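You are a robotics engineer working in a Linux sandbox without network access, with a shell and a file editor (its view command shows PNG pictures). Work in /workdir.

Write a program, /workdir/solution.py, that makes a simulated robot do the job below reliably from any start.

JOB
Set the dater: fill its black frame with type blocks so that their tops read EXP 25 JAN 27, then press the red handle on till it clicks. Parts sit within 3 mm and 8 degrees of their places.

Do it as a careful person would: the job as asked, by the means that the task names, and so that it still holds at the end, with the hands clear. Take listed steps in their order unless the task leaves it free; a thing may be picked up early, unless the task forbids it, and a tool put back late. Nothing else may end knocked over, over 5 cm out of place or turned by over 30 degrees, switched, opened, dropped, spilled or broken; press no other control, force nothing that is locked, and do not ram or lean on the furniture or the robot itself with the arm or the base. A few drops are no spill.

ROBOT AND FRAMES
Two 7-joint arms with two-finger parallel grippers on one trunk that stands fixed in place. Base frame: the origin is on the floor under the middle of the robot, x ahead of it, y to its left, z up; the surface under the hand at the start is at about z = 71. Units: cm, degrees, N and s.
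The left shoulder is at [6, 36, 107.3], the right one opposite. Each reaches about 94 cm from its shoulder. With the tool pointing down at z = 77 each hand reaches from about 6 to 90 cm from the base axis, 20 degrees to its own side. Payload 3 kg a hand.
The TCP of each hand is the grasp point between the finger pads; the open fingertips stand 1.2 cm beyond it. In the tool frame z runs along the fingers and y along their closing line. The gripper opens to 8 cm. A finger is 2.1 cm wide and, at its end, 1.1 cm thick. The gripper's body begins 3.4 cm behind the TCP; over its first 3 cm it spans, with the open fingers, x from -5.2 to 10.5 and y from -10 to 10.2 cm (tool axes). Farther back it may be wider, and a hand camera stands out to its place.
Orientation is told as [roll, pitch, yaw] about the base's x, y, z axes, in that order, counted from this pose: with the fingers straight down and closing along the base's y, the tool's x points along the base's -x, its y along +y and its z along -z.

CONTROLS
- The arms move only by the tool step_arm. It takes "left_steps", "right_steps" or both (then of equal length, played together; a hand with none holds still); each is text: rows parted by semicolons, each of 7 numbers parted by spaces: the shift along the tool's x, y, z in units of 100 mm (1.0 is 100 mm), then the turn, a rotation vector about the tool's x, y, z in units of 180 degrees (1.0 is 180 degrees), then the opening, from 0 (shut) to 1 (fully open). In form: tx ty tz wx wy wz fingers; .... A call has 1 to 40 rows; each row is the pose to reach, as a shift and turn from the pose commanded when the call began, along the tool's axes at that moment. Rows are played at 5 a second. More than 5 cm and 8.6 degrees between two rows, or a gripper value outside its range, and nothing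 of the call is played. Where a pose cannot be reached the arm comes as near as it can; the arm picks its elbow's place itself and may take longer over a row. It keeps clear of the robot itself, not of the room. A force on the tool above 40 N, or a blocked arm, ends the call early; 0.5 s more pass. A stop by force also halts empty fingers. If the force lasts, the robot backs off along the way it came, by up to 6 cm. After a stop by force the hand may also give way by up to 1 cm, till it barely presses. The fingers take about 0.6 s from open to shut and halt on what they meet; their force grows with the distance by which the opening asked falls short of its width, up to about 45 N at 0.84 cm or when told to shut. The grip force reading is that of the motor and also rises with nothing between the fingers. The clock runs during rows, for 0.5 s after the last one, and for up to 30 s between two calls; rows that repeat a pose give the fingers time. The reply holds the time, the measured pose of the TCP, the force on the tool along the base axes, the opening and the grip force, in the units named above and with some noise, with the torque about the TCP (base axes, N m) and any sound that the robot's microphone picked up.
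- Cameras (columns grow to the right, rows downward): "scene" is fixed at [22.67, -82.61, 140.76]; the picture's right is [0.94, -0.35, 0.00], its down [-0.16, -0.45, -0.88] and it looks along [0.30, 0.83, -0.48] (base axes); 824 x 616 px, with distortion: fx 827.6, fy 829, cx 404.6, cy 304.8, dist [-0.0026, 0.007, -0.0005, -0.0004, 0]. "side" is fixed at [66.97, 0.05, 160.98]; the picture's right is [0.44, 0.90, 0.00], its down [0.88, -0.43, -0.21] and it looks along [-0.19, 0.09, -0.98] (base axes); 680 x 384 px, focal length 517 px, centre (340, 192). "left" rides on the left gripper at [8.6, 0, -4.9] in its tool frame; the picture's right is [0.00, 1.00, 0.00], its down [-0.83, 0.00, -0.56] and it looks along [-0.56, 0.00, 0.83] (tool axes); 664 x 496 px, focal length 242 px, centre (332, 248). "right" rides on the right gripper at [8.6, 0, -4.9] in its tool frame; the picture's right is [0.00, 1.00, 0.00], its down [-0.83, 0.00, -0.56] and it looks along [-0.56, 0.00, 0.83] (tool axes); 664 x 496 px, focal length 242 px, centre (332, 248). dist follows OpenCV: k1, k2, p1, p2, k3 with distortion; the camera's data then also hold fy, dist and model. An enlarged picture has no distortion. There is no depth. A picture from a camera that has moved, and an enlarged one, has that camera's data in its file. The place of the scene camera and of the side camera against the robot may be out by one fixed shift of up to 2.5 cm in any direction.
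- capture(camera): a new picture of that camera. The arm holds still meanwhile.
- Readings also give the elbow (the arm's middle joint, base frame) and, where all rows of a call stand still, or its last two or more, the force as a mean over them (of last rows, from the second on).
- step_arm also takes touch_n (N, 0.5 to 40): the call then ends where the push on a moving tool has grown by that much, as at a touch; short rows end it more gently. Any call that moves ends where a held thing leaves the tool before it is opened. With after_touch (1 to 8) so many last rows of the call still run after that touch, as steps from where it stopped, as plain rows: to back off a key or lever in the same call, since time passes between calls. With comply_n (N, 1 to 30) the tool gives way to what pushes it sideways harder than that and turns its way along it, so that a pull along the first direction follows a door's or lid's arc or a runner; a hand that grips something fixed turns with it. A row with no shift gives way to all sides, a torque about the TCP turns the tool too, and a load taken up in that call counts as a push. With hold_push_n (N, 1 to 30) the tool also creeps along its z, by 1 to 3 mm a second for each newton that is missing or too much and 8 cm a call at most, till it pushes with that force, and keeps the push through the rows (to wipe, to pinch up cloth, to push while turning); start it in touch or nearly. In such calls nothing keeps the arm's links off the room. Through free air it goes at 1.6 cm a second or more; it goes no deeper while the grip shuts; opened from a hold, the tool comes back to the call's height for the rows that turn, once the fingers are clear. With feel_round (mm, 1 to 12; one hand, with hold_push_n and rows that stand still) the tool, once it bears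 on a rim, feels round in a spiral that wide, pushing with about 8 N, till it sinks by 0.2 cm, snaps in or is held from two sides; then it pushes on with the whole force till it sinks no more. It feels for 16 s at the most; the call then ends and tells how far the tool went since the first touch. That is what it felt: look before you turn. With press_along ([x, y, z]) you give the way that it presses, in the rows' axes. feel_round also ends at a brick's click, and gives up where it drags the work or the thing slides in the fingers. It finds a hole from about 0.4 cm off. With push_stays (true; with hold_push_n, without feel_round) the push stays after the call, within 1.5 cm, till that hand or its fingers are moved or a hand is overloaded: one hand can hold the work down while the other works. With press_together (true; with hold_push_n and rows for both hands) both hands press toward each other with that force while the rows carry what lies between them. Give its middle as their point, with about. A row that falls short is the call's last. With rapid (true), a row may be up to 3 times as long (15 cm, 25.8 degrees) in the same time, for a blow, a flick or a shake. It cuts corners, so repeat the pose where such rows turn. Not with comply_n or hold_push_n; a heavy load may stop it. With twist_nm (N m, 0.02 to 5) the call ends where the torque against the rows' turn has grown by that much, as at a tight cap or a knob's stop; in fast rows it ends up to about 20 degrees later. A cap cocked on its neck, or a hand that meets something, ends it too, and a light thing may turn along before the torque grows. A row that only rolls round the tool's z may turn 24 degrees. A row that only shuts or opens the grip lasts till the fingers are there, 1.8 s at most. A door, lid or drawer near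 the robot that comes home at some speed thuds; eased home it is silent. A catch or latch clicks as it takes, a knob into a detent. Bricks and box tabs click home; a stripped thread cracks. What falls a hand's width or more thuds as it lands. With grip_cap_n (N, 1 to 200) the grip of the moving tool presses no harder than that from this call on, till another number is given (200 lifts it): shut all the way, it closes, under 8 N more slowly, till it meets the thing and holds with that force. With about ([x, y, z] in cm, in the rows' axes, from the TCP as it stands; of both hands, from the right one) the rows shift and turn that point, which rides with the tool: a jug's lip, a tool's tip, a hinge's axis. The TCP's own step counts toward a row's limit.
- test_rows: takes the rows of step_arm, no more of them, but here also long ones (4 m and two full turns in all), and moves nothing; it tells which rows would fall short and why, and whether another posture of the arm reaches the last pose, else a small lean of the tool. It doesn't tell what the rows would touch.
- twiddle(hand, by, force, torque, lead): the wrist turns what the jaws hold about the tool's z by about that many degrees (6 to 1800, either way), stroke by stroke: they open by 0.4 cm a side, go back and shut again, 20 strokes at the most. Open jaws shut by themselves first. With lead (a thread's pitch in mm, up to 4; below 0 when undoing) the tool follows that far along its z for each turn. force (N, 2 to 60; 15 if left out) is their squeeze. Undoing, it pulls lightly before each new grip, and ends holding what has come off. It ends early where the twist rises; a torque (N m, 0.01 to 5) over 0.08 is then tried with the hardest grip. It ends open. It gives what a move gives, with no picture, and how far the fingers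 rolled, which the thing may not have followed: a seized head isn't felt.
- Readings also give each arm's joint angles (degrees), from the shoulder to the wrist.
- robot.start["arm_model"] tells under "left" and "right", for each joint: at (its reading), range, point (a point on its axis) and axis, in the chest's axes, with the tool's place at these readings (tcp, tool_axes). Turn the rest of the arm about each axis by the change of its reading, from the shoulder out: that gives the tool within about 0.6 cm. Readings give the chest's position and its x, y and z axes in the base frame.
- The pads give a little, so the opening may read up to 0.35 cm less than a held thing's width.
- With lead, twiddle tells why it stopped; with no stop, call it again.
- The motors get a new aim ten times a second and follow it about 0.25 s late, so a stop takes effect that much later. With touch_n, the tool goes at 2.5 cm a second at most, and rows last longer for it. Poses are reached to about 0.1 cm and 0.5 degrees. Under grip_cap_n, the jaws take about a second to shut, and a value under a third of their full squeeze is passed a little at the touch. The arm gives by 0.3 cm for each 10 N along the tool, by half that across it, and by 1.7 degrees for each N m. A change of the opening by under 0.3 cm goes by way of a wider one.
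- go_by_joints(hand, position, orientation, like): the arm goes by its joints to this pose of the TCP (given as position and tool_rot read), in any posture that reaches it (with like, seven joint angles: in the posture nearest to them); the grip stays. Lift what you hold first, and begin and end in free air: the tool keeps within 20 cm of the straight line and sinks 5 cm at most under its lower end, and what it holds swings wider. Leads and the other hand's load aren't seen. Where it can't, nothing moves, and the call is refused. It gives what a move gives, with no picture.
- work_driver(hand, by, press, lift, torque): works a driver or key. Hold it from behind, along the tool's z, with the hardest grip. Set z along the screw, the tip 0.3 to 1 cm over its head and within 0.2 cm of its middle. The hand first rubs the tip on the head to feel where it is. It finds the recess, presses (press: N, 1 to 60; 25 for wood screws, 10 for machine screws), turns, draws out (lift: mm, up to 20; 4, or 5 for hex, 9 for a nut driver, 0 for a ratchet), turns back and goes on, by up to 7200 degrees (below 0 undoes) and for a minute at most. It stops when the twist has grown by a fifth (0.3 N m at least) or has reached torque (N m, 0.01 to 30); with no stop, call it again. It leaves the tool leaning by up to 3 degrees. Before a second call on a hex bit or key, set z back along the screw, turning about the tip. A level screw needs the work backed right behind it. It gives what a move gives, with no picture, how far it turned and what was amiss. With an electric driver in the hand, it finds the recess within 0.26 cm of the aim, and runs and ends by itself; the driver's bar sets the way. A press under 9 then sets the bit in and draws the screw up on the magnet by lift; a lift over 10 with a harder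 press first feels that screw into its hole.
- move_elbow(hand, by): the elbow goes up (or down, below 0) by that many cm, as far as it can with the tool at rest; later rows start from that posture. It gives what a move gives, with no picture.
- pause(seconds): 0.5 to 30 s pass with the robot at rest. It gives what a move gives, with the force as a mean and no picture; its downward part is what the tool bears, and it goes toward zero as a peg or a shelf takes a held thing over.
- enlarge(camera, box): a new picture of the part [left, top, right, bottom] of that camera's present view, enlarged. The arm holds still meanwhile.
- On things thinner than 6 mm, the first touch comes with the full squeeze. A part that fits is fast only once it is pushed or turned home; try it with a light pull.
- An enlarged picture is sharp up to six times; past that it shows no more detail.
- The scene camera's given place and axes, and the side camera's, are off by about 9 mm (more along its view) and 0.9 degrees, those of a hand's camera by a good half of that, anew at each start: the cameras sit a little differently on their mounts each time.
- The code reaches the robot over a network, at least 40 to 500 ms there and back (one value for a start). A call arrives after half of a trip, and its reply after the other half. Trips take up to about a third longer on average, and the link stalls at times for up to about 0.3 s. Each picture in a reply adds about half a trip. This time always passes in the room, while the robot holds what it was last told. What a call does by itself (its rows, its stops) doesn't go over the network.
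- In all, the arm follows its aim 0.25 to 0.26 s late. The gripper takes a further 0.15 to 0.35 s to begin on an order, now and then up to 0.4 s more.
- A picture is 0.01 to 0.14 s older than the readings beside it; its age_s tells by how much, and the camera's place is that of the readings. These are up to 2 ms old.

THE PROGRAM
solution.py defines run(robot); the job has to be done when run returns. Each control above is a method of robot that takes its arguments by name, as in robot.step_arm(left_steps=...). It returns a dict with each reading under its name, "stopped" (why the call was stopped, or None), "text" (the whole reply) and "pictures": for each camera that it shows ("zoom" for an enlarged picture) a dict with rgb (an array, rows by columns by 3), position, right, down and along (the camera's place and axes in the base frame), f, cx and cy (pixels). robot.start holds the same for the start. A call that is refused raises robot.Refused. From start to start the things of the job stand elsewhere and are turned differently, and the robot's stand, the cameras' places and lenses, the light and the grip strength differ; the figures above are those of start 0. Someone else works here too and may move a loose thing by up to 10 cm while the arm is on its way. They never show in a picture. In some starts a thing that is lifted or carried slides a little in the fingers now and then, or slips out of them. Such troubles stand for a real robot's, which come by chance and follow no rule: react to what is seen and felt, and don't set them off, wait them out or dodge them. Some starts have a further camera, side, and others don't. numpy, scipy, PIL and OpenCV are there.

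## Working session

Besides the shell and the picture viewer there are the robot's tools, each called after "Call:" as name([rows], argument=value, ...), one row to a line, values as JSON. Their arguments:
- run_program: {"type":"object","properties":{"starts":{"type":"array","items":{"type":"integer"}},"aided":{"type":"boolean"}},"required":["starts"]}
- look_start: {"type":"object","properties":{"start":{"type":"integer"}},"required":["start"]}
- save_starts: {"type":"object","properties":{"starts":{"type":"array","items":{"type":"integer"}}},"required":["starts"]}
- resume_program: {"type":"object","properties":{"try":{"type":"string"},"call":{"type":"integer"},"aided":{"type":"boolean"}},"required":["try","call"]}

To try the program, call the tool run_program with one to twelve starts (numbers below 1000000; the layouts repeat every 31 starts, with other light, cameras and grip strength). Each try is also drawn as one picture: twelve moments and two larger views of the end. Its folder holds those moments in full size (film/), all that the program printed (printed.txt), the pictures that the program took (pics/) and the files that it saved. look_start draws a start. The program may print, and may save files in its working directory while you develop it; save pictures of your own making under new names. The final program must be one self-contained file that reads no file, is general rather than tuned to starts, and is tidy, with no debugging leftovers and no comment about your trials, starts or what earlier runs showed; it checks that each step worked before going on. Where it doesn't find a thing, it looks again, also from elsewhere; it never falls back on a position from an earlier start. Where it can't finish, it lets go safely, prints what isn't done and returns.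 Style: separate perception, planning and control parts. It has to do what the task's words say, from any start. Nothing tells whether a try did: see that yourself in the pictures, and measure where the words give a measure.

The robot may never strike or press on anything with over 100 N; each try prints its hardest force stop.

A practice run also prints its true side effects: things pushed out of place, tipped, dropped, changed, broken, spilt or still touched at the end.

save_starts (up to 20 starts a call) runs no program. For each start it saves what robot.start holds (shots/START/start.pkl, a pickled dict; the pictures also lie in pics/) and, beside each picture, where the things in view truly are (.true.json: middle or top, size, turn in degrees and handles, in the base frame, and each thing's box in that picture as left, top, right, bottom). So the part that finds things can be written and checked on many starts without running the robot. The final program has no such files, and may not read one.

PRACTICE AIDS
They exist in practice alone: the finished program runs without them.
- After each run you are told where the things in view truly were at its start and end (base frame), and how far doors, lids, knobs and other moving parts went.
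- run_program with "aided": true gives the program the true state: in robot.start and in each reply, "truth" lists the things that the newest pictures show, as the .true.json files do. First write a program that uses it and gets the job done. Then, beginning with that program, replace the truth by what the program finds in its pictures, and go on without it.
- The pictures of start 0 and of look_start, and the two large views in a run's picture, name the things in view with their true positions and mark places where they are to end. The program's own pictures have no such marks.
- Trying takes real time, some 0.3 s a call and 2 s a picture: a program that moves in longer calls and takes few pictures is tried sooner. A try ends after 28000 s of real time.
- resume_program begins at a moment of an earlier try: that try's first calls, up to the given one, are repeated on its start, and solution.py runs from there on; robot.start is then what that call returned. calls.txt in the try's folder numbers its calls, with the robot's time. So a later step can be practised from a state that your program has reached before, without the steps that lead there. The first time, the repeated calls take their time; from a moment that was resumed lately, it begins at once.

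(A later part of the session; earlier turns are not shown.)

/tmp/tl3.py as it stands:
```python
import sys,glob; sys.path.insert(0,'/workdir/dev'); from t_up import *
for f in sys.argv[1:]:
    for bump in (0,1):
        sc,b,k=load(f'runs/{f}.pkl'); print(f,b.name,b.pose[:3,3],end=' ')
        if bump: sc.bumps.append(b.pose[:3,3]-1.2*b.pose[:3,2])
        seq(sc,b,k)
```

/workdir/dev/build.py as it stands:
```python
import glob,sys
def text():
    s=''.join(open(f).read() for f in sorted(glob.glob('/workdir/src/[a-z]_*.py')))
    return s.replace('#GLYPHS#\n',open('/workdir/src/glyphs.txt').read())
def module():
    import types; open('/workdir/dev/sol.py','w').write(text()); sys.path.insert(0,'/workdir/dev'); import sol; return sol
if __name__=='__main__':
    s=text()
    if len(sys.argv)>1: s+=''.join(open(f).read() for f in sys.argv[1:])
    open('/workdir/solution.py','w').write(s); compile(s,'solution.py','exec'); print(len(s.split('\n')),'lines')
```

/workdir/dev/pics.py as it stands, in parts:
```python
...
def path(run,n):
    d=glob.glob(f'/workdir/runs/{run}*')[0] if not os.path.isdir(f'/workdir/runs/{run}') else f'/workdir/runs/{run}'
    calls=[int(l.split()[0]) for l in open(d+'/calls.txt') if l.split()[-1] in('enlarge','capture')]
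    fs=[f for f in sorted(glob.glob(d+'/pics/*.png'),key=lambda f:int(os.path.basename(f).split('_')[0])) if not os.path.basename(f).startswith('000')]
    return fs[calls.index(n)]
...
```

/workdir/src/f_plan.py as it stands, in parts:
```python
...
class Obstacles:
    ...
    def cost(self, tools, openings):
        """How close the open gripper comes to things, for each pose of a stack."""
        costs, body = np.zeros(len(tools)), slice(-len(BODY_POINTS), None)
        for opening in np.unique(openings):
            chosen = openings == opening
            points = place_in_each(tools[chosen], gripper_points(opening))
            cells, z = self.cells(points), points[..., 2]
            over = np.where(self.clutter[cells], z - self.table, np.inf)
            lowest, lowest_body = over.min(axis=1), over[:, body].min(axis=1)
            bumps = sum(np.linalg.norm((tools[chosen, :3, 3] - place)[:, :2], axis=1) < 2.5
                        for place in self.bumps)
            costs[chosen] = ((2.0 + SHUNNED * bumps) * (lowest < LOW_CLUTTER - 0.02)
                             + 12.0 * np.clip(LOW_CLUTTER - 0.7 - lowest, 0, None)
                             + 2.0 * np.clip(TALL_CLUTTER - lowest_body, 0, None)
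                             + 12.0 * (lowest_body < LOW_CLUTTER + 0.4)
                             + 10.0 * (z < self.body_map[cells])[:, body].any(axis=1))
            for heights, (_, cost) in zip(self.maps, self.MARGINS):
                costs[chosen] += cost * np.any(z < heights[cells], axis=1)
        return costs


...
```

```bash
cd /workdir; export OMP_NUM_THREADS=1 OPENBLAS_NUM_THREADS=1; cat > /tmp/e3.py <<'E'
import sys; sys.path.insert(0,'/workdir/dev'); from ed import *
rep('f_plan.py',"""                        for place in self.bumps)
""","""                        for place in self.bumps if opening > 0)
""")
rep('f_plan.py',"""        \"\"\"How close the open gripper comes to things, for each pose of a stack.\"\"\"""","""        \"\"\"How close the gripper comes to things, seen or felt, for each pose of a stack.\"\"\"""")
E
python3 /tmp/e3.py; timeout 500 python3 /tmp/tl3.py 036_start134/scene1 036_start135/scene1; python3 dev/t_plan.py 0 1 2 3 4 5 6 7 8 9 10 11 12 13 14 15 16 17 18 19 > /tmp/pn;  diff <(cut -d' ' -f1,3- /tmp/po) <(cut -d' ' -f1,3- /tmp/pn)
```

```text
036_start134/scene1 2 [ 75.6 -16.5  71.6] 25s R46.0 l9>10 t90 w2.2 [ 64.  -17.5] | 41.8 l30>59 t0 w2.2 [71.5 -8.5] | 1.0 l0>0 t0 w2.2 [78.6 16.4]
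036_start134/scene1 2 [ 75.6 -16.5  71.6] 36s R8.2 l0>0 t90 w0.0 [ 73.6 -13. ] | R39.4 l0>0 t90 w2.2 [ 64.  -17.5] | 41.8 l30>59 t0 w2.2 [71.5 -8.5] | 1.0 l0>0 t0 w2.2 [78.6 16.4]
036_start135/scene1 2 [66.8 -6.6 71.6] 21s R48.8 l0>0 t90 w2.2 [ 68.5 -19. ] | R49.7 l30>59 t0 w2.2 [ 68.5 -17.5] | 11.9 l15>15 t0 w2.2 [80.5 15.5] | 0.0 l0>0 t0 w2.2 [70.3  1. ]
036_start135/scene1 2 [66.8 -6.6 71.6] 35s R9.9 l0>0 t90 w0.0 [73.3 -6.6] | R38.2 l0>0 t90 w2.2 [ 68.5 -19. ] | R49.7 l30>59 t0 w2.2 [ 68.5 -17.5] | 11.9 l15>15 t0 w2.2 [80.5 15.5] | 0.0 l0>0 t0 w2.2 [70.3  1. ]
```

```bash
cd /workdir; python3 dev/build.py && python3 dev/lint.py; python3 dev/build.py dev/hooks.py; wc -l solution.py
```

```text
2215 lines
unused run 2207
undefined set()
2295 lines
2294 solution.py
```

Call:
run_program(starts=[137,138,139,140,141,142,143,144,145,146,147], aided=true)

```text
start 137: the program ran to its end; ended at 354 s after 273 calls; force stops 0; side effects: none; picture: runs/037_start137/film.png
truly, at the start (base frame, cm): exp type block middle [65.7, -11.1, 72.5], turned 116.0 degrees; two type block middle [62.4, -18.1, 72.5], turned 23.0 degrees; five type block middle [63.3, 1.3, 72.5], turned -102.0 degrees; jan type block middle [55.4, -19.9, 72.5], turned 110.0 degrees; two type block middle [71.2, -6.4, 72.5], turned 64.0 degrees; seven type block middle [66.0, -2.0, 72.5], turned -143.0 degrees; dater handle middle [77.6, 4.4, 73.8], turned -160.0 degrees; kitchen scale tare button middle [61.5, -28.2, 72.9], slid to -0.0 (shut 0.0, open 0.2); kitchen scale middle [71.4, -30.4, 71.9], turned -135.0 degrees; three type block middle [47.5, -15.4, 72.9], turned -135.0 degrees; jun type block middle [55.4, -7.6, 72.9], turned -135.0 degrees; dater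 frame middle [66.1, 11.0, 72.8], turned -135.0 degrees; one type block middle [49.5, -4.9, 72.9], turned -135.0 degrees; order card middle [80.3, -18.7, 71.0], turned -47.0 degrees; black marker pen middle [78.5, -6.1, 71.9], turned 135.0 degrees; ink pad middle [83.1, -47.7, 71.8], turned -135.0 degrees
truly, at the end (base frame, cm): exp type block middle [69.8, 14.7, 73.1], turned -135.0 degrees; two type block middle [63.2, 8.2, 73.1], turned -135.0 degrees; five type block middle [66.7, 11.7, 73.1], turned -135.0 degrees; jan type block middle [64.9, 9.9, 73.1], turned -135.0 degrees; two type block middle [68.0, 13.0, 73.1], turned -135.0 degrees; seven type block middle [61.9, 6.8, 73.1], turned -135.0 degrees; dater handle middle [66.1, 11.0, 76.3], turned -135.0 degrees; dater frame middle [66.1, 11.0, 72.8], turned -135.0 degrees; jun type block middle [55.4, -7.6, 72.9], turned -135.0 degrees; marker cap middle [82.1, -2.8, 72.0], turned 134.0 degrees; black marker pen middle [78.5, -6.1, 71.9], turned 135.0 degrees; one type block middle [49.5, -4.9, 72.9], turned -135.0 degrees; three type block middle [47.5, -15.4, 72.9], turned -135.0 degrees; order card middle [80.3, -18.7, 71.0], turned -47.0 degrees; kitchen scale tare button middle [61.5, -28.2, 72.9], slid to -0.0 (shut 0.0, open 0.2)
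truly, parts that move: kitchen scale tare button slides from 0 (shut) to 2 (open) mm: -0 at the start, -0 to -0 on the way, -0 at the end; right front corner flap tab turns from 0 (shut) to 60 (open) degrees: 0 at the start, 0 to 0 on the way, 0 at the end; right front corner flap turns from 0 (shut) to 90 (open) degrees: 0 at the start, 0 to 0 on the way, 0 at the end
The dater reads EXP 25 JAN 27 and its handle is on.

start 138: the program ran to its end; ended at 312 s after 240 calls; force stops 0; side effects: none; picture: runs/037_start138/film.png
truly, at the start (base frame, cm): exp type block middle [68.2, 6.6, 72.5], turned 178.0 degrees; two type block middle [59.1, -0.6, 72.5], turned -60.0 degrees; five type block middle [48.5, -7.6, 72.5], turned 124.0 degrees; jan type block middle [54.5, 15.3, 72.5], turned 135.0 degrees; two type block middle [53.9, -4.9, 72.5], turned -83.0 degrees; seven type block middle [62.3, 2.8, 72.5], turned 23.0 degrees; dater handle middle [68.7, 18.4, 73.8], turned -137.0 degrees; kitchen scale tare button middle [57.9, -17.6, 72.9], slid to -0.0 (shut 0.0, open 0.2); kitchen scale middle [67.9, -19.8, 71.9], turned -135.0 degrees; jun type block middle [51.8, 3.0, 72.9], turned -135.0 degrees; three type block middle [44.0, -4.8, 72.9], turned -135.0 degrees; dater frame middle [62.6, 21.6, 72.8], turned -135.0 degrees; order card middle [76.7, -8.1, 71.0], turned -47.0 degrees; black marker pen middle [74.9, 4.5, 71.9], turned 135.0 degrees; one type block middle [46.0, 5.7, 72.9], turned -135.0 degrees; card offcut middle [84.1, -17.7, 71.0], turned -115.0 degrees
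truly, at the end (base frame, cm): exp type block middle [66.2, 25.3, 73.1], turned -135.0 degrees; two type block middle [64.4, 23.5, 73.1], turned -135.0 degrees; five type block middle [63.1, 22.2, 73.1], turned -135.0 degrees; jan type block middle [61.4, 20.5, 73.1], turned -135.0 degrees; two type block middle [59.6, 18.7, 73.1], turned -135.0 degrees; seven type block middle [58.4, 17.4, 73.1], turned -135.0 degrees; dater handle middle [62.6, 21.6, 76.3], turned -135.0 degrees; dater frame middle [62.6, 21.6, 72.8], turned -135.0 degrees; jun type block middle [51.8, 3.0, 72.9], turned -135.0 degrees; marker cap middle [78.6, 7.8, 72.0], turned 134.0 degrees; black marker pen middle [74.9, 4.5, 71.9], turned 135.0 degrees; one type block middle [46.0, 5.7, 72.9], turned -135.0 degrees; three type block middle [44.0, -4.8, 72.9], turned -135.0 degrees; order card middle [76.7, -8.1, 71.0], turned -47.0 degrees; kitchen scale tare button middle [57.9, -17.6, 72.9], slid to -0.0 (shut 0.0, open 0.2)
truly, parts that move: kitchen scale tare button slides from 0 (shut) to 2 (open) mm: -0 at the start, -0 to -0 on the way, -0 at the end; top cabinet drawer slides from 0 (shut) to 455 (open) mm: 0 at the start, 0 to 0 on the way, 0 at the end; right front corner flap tab turns from 0 (shut) to 60 (open) degrees: 0 at the start, 0 to 0 on the way, 0 at the end
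The dater reads EXP 25 JAN 27 and its handle is on.

start 139: the program ran to its end; ended at 336 s after 241 calls; force stops 0; side effects: none; picture: runs/037_start139/film.png
truly, at the start (base frame, cm): exp type block middle [55.4, -10.6, 72.5], turned -124.0 degrees; two type block middle [51.6, 16.7, 72.5], turned -40.0 degrees; five type block middle [50.9, -9.7, 72.5], turned 122.0 degrees; jan type block middle [75.3, 22.9, 72.5], turned -78.0 degrees; two type block middle [40.6, 6.5, 72.5], turned -110.0 degrees; seven type block middle [56.0, -0.3, 72.5], turned 122.0 degrees; dater handle middle [70.4, 14.3, 73.8], turned -80.0 degrees; dater frame middle [62.6, 21.6, 72.8], turned -135.0 degrees; one type block middle [46.0, 5.7, 72.9], turned -135.0 degrees; jun type block middle [51.8, 3.1, 72.9], turned -135.0 degrees; kitchen scale tare button middle [57.9, -17.6, 72.9], slid to -0.0 (shut 0.0, open 0.2); kitchen scale middle [67.9, -19.8, 71.9], turned -135.0 degrees; three type block middle [44.0, -4.8, 72.9], turned -135.0 degrees; black marker pen middle [74.9, 4.5, 71.9], turned 135.0 degrees; marker cap middle [78.6, 7.8, 72.0], turned 134.0 degrees; order card middle [76.7, -8.1, 71.0], turned -47.0 degrees
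truly, at the end (base frame, cm): exp type block middle [66.4, 25.3, 73.1], turned -135.0 degrees; two type block middle [64.5, 23.5, 73.1], turned -135.0 degrees; five type block middle [63.3, 22.2, 73.1], turned -135.0 degrees; jan type block middle [61.5, 20.4, 73.1], turned -135.0 degrees; two type block middle [59.8, 18.7, 73.1], turned -135.0 degrees; seven type block middle [58.5, 17.4, 73.1], turned -135.0 degrees; dater handle middle [62.6, 21.6, 76.3], turned 45.0 degrees; dater frame middle [62.6, 21.6, 72.8], turned -135.0 degrees; jun type block middle [51.8, 3.1, 72.9], turned -135.0 degrees; marker cap middle [78.6, 7.8, 72.0], turned 134.0 degrees; black marker pen middle [74.9, 4.5, 71.9], turned 135.0 degrees; one type block middle [46.0, 5.7, 72.9], turned -135.0 degrees; three type block middle [44.0, -4.8, 72.9], turned -135.0 degrees; order card middle [76.7, -8.1, 71.0], turned -47.0 degrees; kitchen scale tare button middle [57.9, -17.6, 72.9], slid to -0.0 (shut 0.0, open 0.2)
truly, parts that move: kitchen scale tare button slides from 0 (shut) to 2 (open) mm: -0 at the start, -0 to -0 on the way, -0 at the end; top cabinet drawer slides from 0 (shut) to 455 (open) mm: 0 at the start, 0 to 0 on the way, 0 at the end; right front corner flap tab turns from 0 (shut) to 60 (open) degrees: 0 at the start, 0 to 0 on the way, 0 at the end; right front corner flap turns from 0 (shut) to 90 (open) degrees: 0 at the start, 0 to 0 on the way, 0 at the end; right front corner flap turns from 0 (shut) to 90 (open) degrees: 0 at the start, 0 to 0 on the way, 0 at the end; right front corner flap turns from 0 (shut) to 90 (open) degrees: 0 at the start, 0 to 0 on the way, 0 at the end
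The dater reads EXP 25 JAN 27 and its handle is on.

start 140: the program ran to its end; ended at 405 s after 301 calls; force stops 0; side effects: none; picture: runs/037_start140/film.png
truly, at the start (base frame, cm): exp type block middle [58.7, -4.2, 72.5], turned -38.0 degrees; two type block middle [68.5, 11.9, 72.5], turned 99.0 degrees; five type block middle [61.7, 26.8, 72.5], turned -131.0 degrees; jan type block middle [66.8, 5.6, 72.5], turned -50.0 degrees; two type block middle [39.6, 6.7, 72.5], turned 33.0 degrees; seven type block middle [54.4, -8.0, 72.5], turned -3.0 degrees; dater handle middle [77.3, 25.2, 73.8], turned -127.0 degrees; three type block middle [47.5, -1.3, 72.9], turned -135.0 degrees; dater frame middle [66.1, 25.1, 72.8], turned -135.0 degrees; jun type block middle [55.4, 6.6, 72.9], turned -135.0 degrees; one type block middle [49.5, 9.2, 72.9], turned -135.0 degrees; kitchen scale tare button middle [61.5, -14.1, 72.9], slid to -0.0 (shut 0.0, open 0.2); kitchen scale middle [71.4, -16.2, 71.9], turned -135.0 degrees; black marker pen middle [78.5, 8.0, 71.9], turned 135.0 degrees; order card middle [80.3, -4.6, 71.0], turned -47.0 degrees
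truly, at the end (base frame, cm): exp type block middle [69.9, 28.8, 73.1], turned -134.0 degrees; two type block middle [68.1, 27.0, 73.1], turned -135.0 degrees; five type block middle [66.8, 25.7, 73.1], turned -135.0 degrees; jan type block middle [65.0, 23.9, 73.1], turned -135.0 degrees; two type block middle [63.3, 22.2, 73.1], turned -134.0 degrees; seven type block middle [62.0, 20.9, 73.1], turned -135.0 degrees; dater handle middle [66.2, 25.1, 76.3], turned -135.0 degrees; dater frame middle [66.2, 25.1, 72.8], turned -135.0 degrees; jun type block middle [55.4, 6.6, 72.9], turned -135.0 degrees; marker cap middle [82.1, 11.3, 72.0], turned 134.0 degrees; black marker pen middle [78.5, 8.0, 71.9], turned 135.0 degrees; one type block middle [49.5, 9.2, 72.9], turned -135.0 degrees; three type block middle [47.5, -1.3, 72.9], turned -135.0 degrees; order card middle [80.3, -4.6, 71.0], turned -47.0 degrees; kitchen scale tare button middle [61.5, -14.1, 72.9], slid to -0.0 (shut 0.0, open 0.2)
truly, parts that move: kitchen scale tare button slides from 0 (shut) to 2 (open) mm: -0 at the start, -0 to -0 on the way, -0 at the end; top cabinet drawer slides from 0 (shut) to 455 (open) mm: 0 at the start, 0 to 0 on the way, 0 at the end; right front corner flap tab turns from 0 (shut) to 60 (open) degrees: 0 at the start, 0 to 0 on the way, 0 at the end; right front corner flap turns from 0 (shut) to 90 (open) degrees: 0 at the start, 0 to 0 on the way, 0 at the end; right front corner flap turns from 0 (shut) to 90 (open) degrees: 0 at the start, 0 to 0 on the way, 0 at the end; right front corner flap turns from 0 (shut) to 90 (open) degrees: 0 at the start, 0 to 0 on the way, 0 at the end
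The dater reads EXP 25 JAN 27 and its handle is on.

start 141: the program ran to its end; ended at 363 s after 253 calls; force stops 0; side effects: none; picture: runs/037_start141/film.png
truly, at the start (base frame, cm): exp type block middle [46.9, -11.5, 72.5], turned 24.0 degrees; two type block middle [64.1, 6.1, 72.5], turned 133.0 degrees; five type block middle [59.8, 3.5, 72.5], turned 157.0 degrees; jan type block middle [35.3, 2.2, 72.5], turned 54.0 degrees; two type block middle [52.0, -5.0, 72.5], turned -32.0 degrees; seven type block middle [64.7, 1.8, 72.5], turned 100.0 degrees; dater handle middle [74.0, 23.7, 73.8], turned -137.0 degrees; kitchen scale tare button middle [54.4, -21.1, 72.9], slid to -0.0 (shut 0.0, open 0.2); kitchen scale middle [64.4, -23.3, 71.9], turned -135.0 degrees; three type block middle [40.4, -8.3, 72.9], turned -135.0 degrees; dater frame middle [59.0, 18.0, 72.8], turned -135.0 degrees; jun type block middle [48.3, -0.5, 72.9], turned -135.0 degrees; order card middle [73.2, -11.7, 71.0], turned -47.0 degrees; one type block middle [42.4, 2.1, 72.9], turned -135.0 degrees; black marker pen middle [71.4, 1.0, 71.9], turned 135.0 degrees; card offcut middle [80.6, -21.2, 71.0], turned -115.0 degrees
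truly, at the end (base frame, cm): exp type block middle [62.7, 21.8, 73.1], turned -135.0 degrees; two type block middle [60.9, 20.0, 73.1], turned -134.0 degrees; five type block middle [59.7, 18.7, 73.1], turned -135.0 degrees; jan type block middle [57.9, 16.9, 73.1], turned -135.0 degrees; two type block middle [56.1, 15.2, 73.1], turned -135.0 degrees; seven type block middle [54.8, 13.9, 73.1], turned -135.0 degrees; dater handle middle [59.0, 18.1, 76.3], turned -135.0 degrees; dater frame middle [59.0, 18.1, 72.8], turned -135.0 degrees; jun type block middle [48.3, -0.5, 72.9], turned -135.0 degrees; marker cap middle [75.0, 4.3, 72.0], turned 134.0 degrees; black marker pen middle [71.4, 1.0, 71.9], turned 135.0 degrees; one type block middle [42.4, 2.1, 72.9], turned -135.0 degrees; three type block middle [40.4, -8.3, 72.9], turned -135.0 degrees; order card middle [73.2, -11.7, 71.0], turned -47.0 degrees; kitchen scale tare button middle [54.4, -21.1, 72.9], slid to -0.0 (shut 0.0, open 0.2)
truly, parts that move: kitchen scale tare button slides from 0 (shut) to 2 (open) mm: -0 at the start, -0 to -0 on the way, -0 at the end; right front corner flap turns from 0 (shut) to 90 (open) degrees: 0 at the start, 0 to 0 on the way, 0 at the end; right front corner flap tab turns from 0 (shut) to 60 (open) degrees: 0 at the start, 0 to 0 on the way, 0 at the end; right front corner flap turns from 0 (shut) to 90 (open) degrees: 0 at the start, 0 to 0 on the way, 0 at the end; right front corner flap turns from 0 (shut) to 90 (open) degrees: 0 at the start, 0 to 0 on the way, 0 at the end; right side wall front tab turns from 0 (shut) to 60 (open) degrees: -0 at the start, -0 to -0 on the way, -0 at the end; top cabinet drawer slides from 0 (shut) to 455 (open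) mm: 0 at the start, 0 to 0 on the way, 0 at the end
The dater reads EXP 25 JAN 27 and its handle is on.

start 142: the program ran to its end; ended at 567 s after 400 calls; force stops 0; side effects: none; picture: runs/037_start142/film.png
truly, at the start (base frame, cm): exp type block middle [64.0, -0.1, 72.5], turned 105.0 degrees; two type block middle [71.5, 6.5, 72.5], turned -165.0 degrees; five type block middle [64.7, 9.7, 72.5], turned -1.0 degrees; jan type block middle [56.8, 16.3, 72.5], turned -122.0 degrees; two type block middle [37.4, -3.2, 72.5], turned -91.0 degrees; seven type block middle [50.9, -12.7, 72.5], turned 44.0 degrees; dater handle middle [77.3, 16.6, 73.8], turned 74.0 degrees; kitchen scale tare button middle [57.9, -24.7, 72.9], slid to -0.0 (shut 0.0, open 0.2); kitchen scale middle [67.9, -26.9, 71.9], turned -135.0 degrees; dater frame middle [62.6, 14.5, 72.8], turned -135.0 degrees; jun type block middle [51.8, -4.0, 72.9], turned -135.0 degrees; order card middle [76.7, -15.2, 71.0], turned -47.0 degrees; three type block middle [44.0, -11.9, 72.9], turned -135.0 degrees; black marker pen middle [74.9, -2.6, 71.9], turned 135.0 degrees; one type block middle [46.0, -1.4, 72.9], turned -135.0 degrees; card offcut middle [84.2, -24.7, 71.0], turned -115.0 degrees
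truly, at the end (base frame, cm): exp type block middle [66.3, 18.1, 73.1], turned -135.0 degrees; two type block middle [64.5, 16.4, 73.1], turned -135.0 degrees; five type block middle [63.3, 15.1, 73.1], turned -135.0 degrees; jan type block middle [61.5, 13.4, 73.1], turned -135.0 degrees; two type block middle [59.8, 11.7, 73.1], turned -135.0 degrees; seven type block middle [58.5, 10.3, 73.1], turned -135.0 degrees; dater handle middle [62.6, 14.5, 76.3], turned 45.0 degrees; dater frame middle [62.6, 14.5, 72.8], turned -135.0 degrees; jun type block middle [51.8, -4.0, 72.9], turned -135.0 degrees; marker cap middle [78.6, 0.7, 72.0], turned 134.0 degrees; black marker pen middle [74.9, -2.6, 71.9], turned 135.0 degrees; one type block middle [46.0, -1.4, 72.9], turned -135.0 degrees; three type block middle [44.0, -11.9, 72.9], turned -135.0 degrees; order card middle [76.7, -15.2, 71.0], turned -47.0 degrees; kitchen scale tare button middle [57.9, -24.7, 72.9], slid to -0.0 (shut 0.0, open 0.2)
truly, parts that move: kitchen scale tare button slides from 0 (shut) to 2 (open) mm: -0 at the start, -0 to -0 on the way, -0 at the end; right front corner flap tab turns from 0 (shut) to 60 (open) degrees: 0 at the start, 0 to 0 on the way, 0 at the end; top cabinet drawer slides from 0 (shut) to 455 (open) mm: 0 at the start, 0 to 0 on the way, 0 at the end; right front corner flap turns from 0 (shut) to 90 (open) degrees: 0 at the start, 0 to 0 on the way, 0 at the end; right front corner flap turns from 0 (shut) to 90 (open) degrees: 0 at the start, 0 to 0 on the way, 0 at the end; right front corner flap turns from 0 (shut) to 90 (open) degrees: 0 at the start, 0 to 0 on the way, 0 at the end; front wall turns from 0 (shut) to 90 (open) degrees: 0 at the start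, 0 to 0 on the way, 0 at the end
The dater reads EXP 25 JAN 27 and its handle is on.

start 143: the program ran to its end; ended at 366 s after 259 calls; force stops 0; side effects: none; picture: runs/037_start143/film.png
truly, at the start (base frame, cm): exp type block middle [60.7, -10.9, 72.5], turned 25.0 degrees; two type block middle [70.3, 16.4, 72.5], turned 157.0 degrees; five type block middle [62.5, -1.9, 72.5], turned 115.0 degrees; jan type block middle [61.7, 20.4, 72.5], turned 153.0 degrees; two type block middle [71.2, 1.5, 72.5], turned -136.0 degrees; seven type block middle [56.2, 15.9, 72.5], turned -75.0 degrees; dater handle middle [77.7, 11.9, 73.8], turned -101.0 degrees; three type block middle [51.1, -4.8, 72.9], turned -135.0 degrees; kitchen scale tare button middle [65.0, -17.6, 72.9], slid to -0.0 (shut 0.0, open 0.2); one type block middle [53.0, 5.7, 72.9], turned -135.0 degrees; dater frame middle [69.7, 21.6, 72.8], turned -135.0 degrees; jun type block middle [58.9, 3.0, 72.9], turned -135.0 degrees; kitchen scale middle [75.0, -19.8, 71.9], turned -135.0 degrees
truly, at the end (base frame, cm): exp type block middle [73.3, 25.2, 73.1], turned -135.0 degrees; two type block middle [71.5, 23.5, 73.1], turned -135.0 degrees; five type block middle [70.3, 22.1, 73.1], turned -135.0 degrees; jan type block middle [68.5, 20.4, 73.1], turned -135.0 degrees; two type block middle [66.7, 18.6, 73.1], turned -135.0 degrees; seven type block middle [65.4, 17.3, 73.1], turned -135.0 degrees; dater handle middle [69.6, 21.5, 76.3], turned -135.0 degrees; dater frame middle [69.6, 21.5, 72.8], turned -135.0 degrees; jun type block middle [58.9, 3.0, 72.9], turned -135.0 degrees; marker cap middle [85.6, 7.8, 72.0], turned 134.0 degrees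; black marker pen middle [82.0, 4.5, 71.9], turned 135.0 degrees; one type block middle [53.0, 5.7, 72.9], turned -135.0 degrees; three type block middle [51.1, -4.8, 72.9], turned -135.0 degrees; order card middle [83.8, -8.1, 71.0], turned -47.0 degrees; kitchen scale tare button middle [65.0, -17.6, 72.9], slid to -0.0 (shut 0.0, open 0.2)
truly, parts that move: kitchen scale tare button slides from 0 (shut) to 2 (open) mm: -0 at the start, -0 to -0 on the way, -0 at the end; right front corner flap tab turns from 0 (shut) to 60 (open) degrees: 0 at the start, 0 to 0 on the way, 0 at the end; top cabinet drawer slides from 0 (shut) to 455 (open) mm: 0 at the start, 0 to 0 on the way, 0 at the end; right front corner flap turns from 0 (shut) to 90 (open) degrees: 0 at the start, 0 to 0 on the way, 0 at the end
The dater reads EXP 25 JAN 27 and its handle is on.

start 144: the program ran to its end; ended at 308 s after 252 calls; force stops 0; side effects: none; picture: runs/037_start144/film.png
truly, at the start (base frame, cm): exp type block middle [56.7, 12.2, 72.5], turned 132.0 degrees; two type block middle [65.3, -7.5, 72.5], turned 100.0 degrees; five type block middle [64.9, 8.6, 72.5], turned 155.0 degrees; jan type block middle [61.9, 0.9, 72.7], turned -8.0 degrees; two type block middle [67.7, 0.4, 72.5], turned -13.0 degrees; seven type block middle [55.1, -10.1, 72.5], turned -79.0 degrees; dater handle middle [74.6, 8.9, 73.8], turned 32.0 degrees; kitchen scale tare button middle [61.5, -21.1, 72.9], slid to -0.0 (shut 0.0, open 0.2); kitchen scale middle [71.4, -23.3, 71.9], turned -135.0 degrees; dater frame middle [66.1, 18.0, 72.8], turned -135.0 degrees; three type block middle [47.5, -8.3, 72.9], turned -135.0 degrees; order card middle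 [80.3, -11.7, 71.0], turned -47.0 degrees; jun type block middle [55.4, -0.5, 72.9], turned -135.0 degrees; card offcut middle [87.7, -21.2, 71.0], turned -115.0 degrees; ink pad middle [83.1, -40.6, 71.8], turned -135.0 degrees; rubber stamp middle [89.8, -31.8, 74.9], turned -131.0 degrees
truly, at the end (base frame, cm): exp type block middle [69.7, 21.7, 73.1], turned -135.0 degrees; two type block middle [63.2, 15.2, 73.1], turned -135.0 degrees; five type block middle [66.7, 18.7, 73.1], turned -135.0 degrees; jan type block middle [64.9, 16.9, 73.1], turned -135.0 degrees; two type block middle [68.0, 19.9, 73.1], turned -135.0 degrees; seven type block middle [61.9, 13.9, 73.1], turned -135.0 degrees; dater handle middle [66.1, 18.0, 76.3], turned 45.0 degrees; dater frame middle [66.1, 18.0, 72.8], turned -135.0 degrees; jun type block middle [55.4, -0.5, 72.9], turned -135.0 degrees; marker cap middle [82.1, 4.3, 72.0], turned 134.0 degrees; black marker pen middle [78.5, 1.0, 71.9], turned 135.0 degrees; one type block middle [49.5, 2.1, 72.9], turned -135.0 degrees; three type block middle [47.5, -8.3, 72.9], turned -135.0 degrees; order card middle [80.3, -11.7, 71.0], turned -47.0 degrees; kitchen scale tare button middle [61.5, -21.1, 72.9], slid to -0.0 (shut 0.0, open 0.2)
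truly, parts that move: kitchen scale tare button slides from 0 (shut) to 2 (open) mm: -0 at the start, -0 to -0 on the way, -0 at the end; right front corner flap tab turns from 0 (shut) to 60 (open) degrees: 0 at the start, 0 to 0 on the way, 0 at the end; right front corner flap turns from 0 (shut) to 90 (open) degrees: 0 at the start, 0 to 0 on the way, 0 at the end; right front corner flap turns from 0 (shut) to 90 (open) degrees: 0 at the start, 0 to 0 on the way, 0 at the end; right front corner flap turns from 0 (shut) to 90 (open) degrees: 0 at the start, 0 to 0 on the way, 0 at the end; top cabinet drawer slides from 0 (shut) to 455 (open) mm: 0 at the start, 0 to 0 on the way, 0 at the end
The dater reads EXP 25 JAN 27 and its handle is on.

start 145: the program ran to its end; ended at 440 s after 300 calls; force stops 0; side effects: none; picture: runs/037_start145/film.png
truly, at the start (base frame, cm): exp type block middle [82.8, 14.1, 72.5], turned 64.0 degrees; two type block middle [80.0, 23.0, 72.5], turned -100.0 degrees; five type block middle [75.8, 17.5, 72.5], turned -72.0 degrees; jan type block middle [59.5, -2.0, 72.5], turned 76.0 degrees; two type block middle [50.3, 3.0, 72.9], turned -135.0 degrees; seven type block middle [50.8, 8.4, 72.5], turned 41.0 degrees; dater handle middle [71.8, 2.2, 73.8], turned -140.0 degrees; three type block middle [54.6, -1.3, 72.9], turned -135.0 degrees; kitchen scale tare button middle [68.5, -14.1, 72.9], slid to -0.0 (shut 0.0, open 0.2); jun type block middle [62.4, 6.6, 72.9], turned -135.0 degrees; one type block middle [56.6, 9.2, 72.9], turned -135.0 degrees; kitchen scale middle [78.5, -16.2, 71.9], turned -135.0 degrees; dater frame middle [73.2, 25.1, 72.8], turned -135.0 degrees; order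 card middle [87.3, -4.6, 71.0], turned -47.0 degrees
truly, at the end (base frame, cm): exp type block middle [76.9, 28.8, 73.1], turned -135.0 degrees; two type block middle [75.1, 27.0, 73.1], turned -135.0 degrees; five type block middle [73.8, 25.7, 73.1], turned -135.0 degrees; jan type block middle [72.1, 23.9, 73.1], turned -135.0 degrees; two type block middle [70.3, 22.2, 73.1], turned -135.0 degrees; seven type block middle [69.0, 20.9, 73.1], turned -136.0 degrees; dater handle middle [73.2, 25.1, 76.3], turned -135.0 degrees; dater frame middle [73.2, 25.1, 72.8], turned -135.0 degrees; jun type block middle [62.4, 6.6, 72.9], turned -135.0 degrees; marker cap middle [89.2, 11.3, 72.0], turned 134.0 degrees; black marker pen middle [85.6, 8.0, 71.9], turned 135.0 degrees; one type block middle [56.6, 9.2, 72.9], turned -135.0 degrees; three type block middle [54.6, -1.3, 72.9], turned -135.0 degrees; order card middle [87.3, -4.6, 71.0], turned -47.0 degrees; kitchen scale tare button middle [68.5, -14.1, 72.9], slid to -0.0 (shut 0.0, open 0.2)
truly, parts that move: kitchen scale tare button slides from 0 (shut) to 2 (open) mm: -0 at the start, -0 to -0 on the way, -0 at the end; right front corner flap tab turns from 0 (shut) to 60 (open) degrees: 0 at the start, 0 to 0 on the way, 0 at the end; right front corner flap turns from 0 (shut) to 90 (open) degrees: 0 at the start, 0 to 0 on the way, 0 at the end
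The dater reads EXP 25 JAN 27 and its handle is on.

start 146: the program ran to its end; ended at 393 s after 254 calls; force stops 0; side effects: none; picture: runs/037_start146/film.png
truly, at the start (base frame, cm): exp type block middle [58.3, -4.6, 72.9], turned -135.0 degrees; two type block middle [72.5, 7.5, 72.5], turned 29.0 degrees; five type block middle [66.9, -10.0, 72.5], turned 147.0 degrees; jan type block middle [74.5, -3.0, 72.5], turned 11.0 degrees; two type block middle [76.1, 11.8, 72.5], turned 105.0 degrees; seven type block middle [57.7, 8.4, 72.5], turned 56.0 degrees; dater handle middle [86.4, 17.7, 73.8], turned -142.0 degrees; kitchen scale tare button middle [68.5, -21.1, 72.9], slid to -0.0 (shut 0.0, open 0.2); three type block middle [54.6, -8.3, 72.9], turned -135.0 degrees; jun type block middle [62.4, -0.5, 72.9], turned -135.0 degrees; one type block middle [56.6, 2.1, 72.9], turned -135.0 degrees; kitchen scale middle [78.5, -23.3, 71.9], turned -135.0 degrees; dater frame middle [73.2, 18.0, 72.8], turned -135.0 degrees; order card middle [87.3, -11.7, 71.0], turned -47.0 degrees; black marker pen middle [85.6, 0.9, 71.9], turned 135.0 degrees
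truly, at the end (base frame, cm): exp type block middle [76.9, 21.7, 73.1], turned -135.0 degrees; two type block middle [70.3, 15.2, 73.1], turned -136.0 degrees; five type block middle [73.9, 18.7, 73.1], turned -135.0 degrees; jan type block middle [72.1, 17.0, 73.1], turned -135.0 degrees; two type block middle [75.1, 20.0, 73.1], turned -135.0 degrees; seven type block middle [69.0, 13.9, 73.1], turned -135.0 degrees; dater handle middle [73.2, 18.1, 76.3], turned -135.0 degrees; dater frame middle [73.2, 18.1, 72.8], turned -135.0 degrees; jun type block middle [62.4, -0.5, 72.9], turned -135.0 degrees; marker cap middle [89.2, 4.3, 72.0], turned 134.0 degrees; black marker pen middle [85.6, 0.9, 71.9], turned 135.0 degrees; one type block middle [56.6, 2.1, 72.9], turned -135.0 degrees; three type block middle [54.6, -8.3, 72.9], turned -135.0 degrees; order card middle [87.3, -11.7, 71.0], turned -47.0 degrees; kitchen scale tare button middle [68.5, -21.1, 72.9], slid to -0.0 (shut 0.0, open 0.2)
truly, parts that move: kitchen scale tare button slides from 0 (shut) to 2 (open) mm: -0 at the start, -0 to -0 on the way, -0 at the end; top cabinet drawer slides from 0 (shut) to 455 (open) mm: 0 at the start, 0 to 0 on the way, 0 at the end; right front corner flap tab turns from 0 (shut) to 60 (open) degrees: 0 at the start, 0 to 0 on the way, 0 at the end; right front corner flap turns from 0 (shut) to 90 (open) degrees: 0 at the start, 0 to 0 on the way, 0 at the end; right front corner flap turns from 0 (shut) to 90 (open) degrees: 0 at the start, 0 to 0 on the way, 0 at the end
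The dater reads EXP 25 JAN 27 and its handle is on.

start 147: the program ran to its end; ended at 312 s after 243 calls; force stops 0; side effects: none; picture: runs/037_start147/film.png
truly, at the start (base frame, cm): exp type block middle [58.9, 10.3, 72.5], turned 170.0 degrees; two type block middle [68.1, -10.9, 72.5], turned -69.0 degrees; five type block middle [51.0, 2.7, 72.5], turned -105.0 degrees; jan type block middle [64.2, 16.0, 72.5], turned 21.0 degrees; two type block middle [47.9, -1.1, 72.5], turned -132.0 degrees; seven type block middle [60.6, -11.1, 72.5], turned 161.0 degrees; dater handle middle [77.7, 6.7, 73.8], turned -150.0 degrees; three type block middle [51.1, -11.9, 72.9], turned -135.0 degrees; kitchen scale tare button middle [65.0, -24.7, 72.9], slid to -0.0 (shut 0.0, open 0.2); jun type block middle [58.9, -4.0, 72.9], turned -135.0 degrees; one type block middle [53.0, -1.4, 72.9], turned -135.0 degrees; kitchen scale middle [75.0, -26.9, 71.9], turned -135.0 degrees; dater frame middle [69.7, 14.5, 72.8], turned -135.0 degrees; order card middle [83.8, -15.2, 71.0], turned -47.0 degrees; black marker pen middle [82.0, -2.6, 71.9], turned 135.0 degrees; marker cap middle [85.6, 0.7, 72.0], turned 134.0 degrees
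truly, at the end (base frame, cm): exp type block middle [73.3, 18.2, 73.1], turned -135.0 degrees; two type block middle [71.5, 16.4, 73.1], turned -135.0 degrees; five type block middle [70.2, 15.2, 73.1], turned -135.0 degrees; jan type block middle [68.4, 13.3, 73.1], turned -135.0 degrees; two type block middle [66.7, 11.6, 73.1], turned -135.0 degrees; seven type block middle [65.4, 10.3, 73.1], turned -135.0 degrees; dater handle middle [69.6, 14.5, 76.3], turned -135.0 degrees; dater frame middle [69.6, 14.5, 72.8], turned -135.0 degrees; jun type block middle [58.9, -4.0, 72.9], turned -135.0 degrees; marker cap middle [85.6, 0.7, 72.0], turned 134.0 degrees; black marker pen middle [82.0, -2.6, 71.9], turned 135.0 degrees; one type block middle [53.0, -1.4, 72.9], turned -135.0 degrees; three type block middle [51.1, -11.9, 72.9], turned -135.0 degrees; order card middle [83.8, -15.2, 71.0], turned -47.0 degrees; kitchen scale tare button middle [65.0, -24.7, 72.9], slid to -0.0 (shut 0.0, open 0.2)
truly, parts that move: kitchen scale tare button slides from 0 (shut) to 2 (open) mm: -0 at the start, -0 to -0 on the way, -0 at the end; right front corner flap tab turns from 0 (shut) to 60 (open) degrees: 0 at the start, 0 to 0 on the way, 0 at the end; right front corner flap turns from 0 (shut) to 90 (open) degrees: 0 at the start, 0 to 0 on the way, 0 at the end; top cabinet drawer slides from 0 (shut) to 455 (open) mm: 0 at the start, 0 to 0 on the way, 0 at the end
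The dater reads EXP 25 JAN 27 and its handle is on.
```

```bash
cd /workdir; for d in runs/037_*; do echo "== $d"; grep -E '!!|MISSED|heard False' $d/log.txt | cut -c1-200; grep -E '  on ' $d/log.txt | cut -c1-100; done
```

```text
== runs/037_start137
  65.4 !! Dropped the part slipped out of the fingers in play
  65.4 !! search 2 near [70.24 -0.5  80.48]
 105.2   glance#87 2 MISSED [68.03 12.95 74.97 | -134.9 t0.4] res 0 err[ 0.04 -0.05  0.37] yaw0.1 tilt 0
 270.3   glance#209 EXP MISSED [69.78 14.56 75.00 | -134.9 t0.2] res 0 err[-0.01 -0.15  0.4 ] yaw0.1 tilt 0
 310.1   glance#238 JAN MISSED [64.88 9.74 75.02 | -135.0 t0.3] res 0 err[-0.02 -0.06  0.42] yaw-0.0 tilt 0
 346.9   on True heard True [-0.01 -0.02 -0.05]
== runs/037_start138
 124.3   glance#98 5 MISSED [63.02 22.29 75.13 | -135.3 t0.5] res 0 err[-0.07  0.09  0.53] yaw-0.3 tilt 0
 304.9   on True heard True [-0.03  0.03  0.06]
== runs/037_start139
 208.8   glance#151 7 MISSED [58.43 17.50 75.24 | -135.1 t0.5] res 0 err[-0.06  0.11  0.64] yaw-0.1 tilt 0
 328.7   on True heard True [0.02 0.09 0.08]
== runs/037_start140
 320.1   glance#233 EXP MISSED [69.91 28.78 74.89 | -135.0 t0.2] res 0 err[ 0.01 -0.02  0.29] yaw-0.0 tilt 0
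 398.6   on True heard True [ 0.03 -0.02  0.09]
== runs/037_start141
  91.0   glance#66 2 MISSED [60.93 19.95 75.11 | -134.7 t0.4] res 0 err[ 0.14 -0.05  0.51] yaw-0.7 tilt 0
 133.6   glance#96 5 MISSED [59.74 18.66 75.07 | -134.7 t0.4] res 0 err[ 0.05 -0.04  0.47] yaw0.3 tilt 0
 224.3   glance#157 7 MISSED [54.83 13.88 75.13 | -134.9 t0.6] res 0 err[ 0.14 -0.02  0.53] yaw0.1 tilt 0
 317.4   glance#221 JAN MISSED [58.01 16.76 74.59 | -135.0 t0.3] res 0 err[ 0.02 -0.04 -0.01] yaw0.0 tilt 0
 354.9   on True heard True [-0.    0.01  0.06]
== runs/037_start142
 152.4   glance#132 7 MISSED [50.85 -12.68 74.02 | 43.7 t0.0] res 45 err[-0.05  0.02  0.02] yaw-0.3 tilt 0
 212.2 !! Dropped the part slipped out of the fingers in play
 212.2 !! search EXP near [65.89 15.43 80.31]
 295.4 !! Dropped the part slipped out of the fingers in play
 295.4 !! search EXP near [64.72  6.8  79.5 ]
 396.1   hold#255 MISSED [68.58 7.92 78.65 | -80.0 t90.1]  err[-0.1  -0.03  0.05] yaw-0.4 tilt 90
 453.8   hold#298 MISSED [69.87 0.46 80.62 | -60.2 t0.2]  err[-0.03 -0.04 -0.08] yaw-0.2 tilt 0
 466.3   glance#308 EXP MISSED [70.04 0.38 74.02 | -59.7 t0.0] res 0 err[-0.06 -0.02  0.02] yaw0.3 tilt 0
 560.2   on True heard True [ 0.07 -0.06  0.02]
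== runs/037_start143
  87.4   glance#65 2 MISSED [71.53 23.40 74.68 | -134.7 t0.4] res 0 err[-0.06 -0.1   0.08] yaw1.3 tilt 0
 314.8   glance#218 JAN MISSED [68.54 20.49 74.75 | -135.2 t0.2] res 0 err[ 0.04 -0.01  0.15] yaw-0.2 tilt 0
 358.0   on True heard True [-0.04 -0.06  0.09]
== runs/037_start144
 114.3   glance#97 5 MISSED [66.59 18.81 74.62 | -135.3 t0.2] res 0 err[-0.1   0.12  0.02] yaw-0.3 tilt 0
 157.6   glance#130 2 MISSED [63.06 15.28 74.74 | -134.9 t0.4] res 0 err[-0.13  0.09  0.14] yaw0.1 tilt 0
 231.3   glance#189 EXP MISSED [69.67 21.92 74.61 | -134.8 t0.4] res 0 err[-0.23  0.13  0.01] yaw0.2 tilt 0
 274.1   glance#227 handle MISSED [74.67 8.99 72.47 | 31.4 t0.1] res 0 err[-2.53 -4.71 -0.13] yaw6.4 tilt 0
 301.2   on True heard True [-0.02  0.    0.07]
== runs/037_start145
 270.7   hold#183 MISSED [74.42 14.12 80.67 | 60.0 t0.4]  err[ 0.03  0.01 -0.03] yaw0.0 tilt 1
 383.6   glance#256 JAN MISSED [72.15 23.90 74.62 | -134.8 t0.0] res 0 err[ 0.05 -0.1   0.02] yaw0.2 tilt 0
 395.6   glance#269 2 MISSED [75.17 27.00 74.62 | -134.1 t87.9] res 38 err[1.06 1.03 1.47] yaw-47.1 tilt 0
 432.2   on True heard True [-0.02 -0.05 -0.  ]
== runs/037_start146
 100.2   glance#67 2 MISSED [75.10 20.02 74.56 | -134.9 t0.5] res 0 err[ 0.11  0.03 -0.04] yaw0.1 tilt 0
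 241.7   glance#158 7 MISSED [69.03 13.95 75.16 | -134.9 t1.0] res 0 err[0.05 0.06 0.56] yaw0.1 tilt 0
 385.5   on True heard True [ 0.02 -0.02  0.08]
== runs/037_start147
 305.3   on True heard True [-0.07 -0.    0.03]
```

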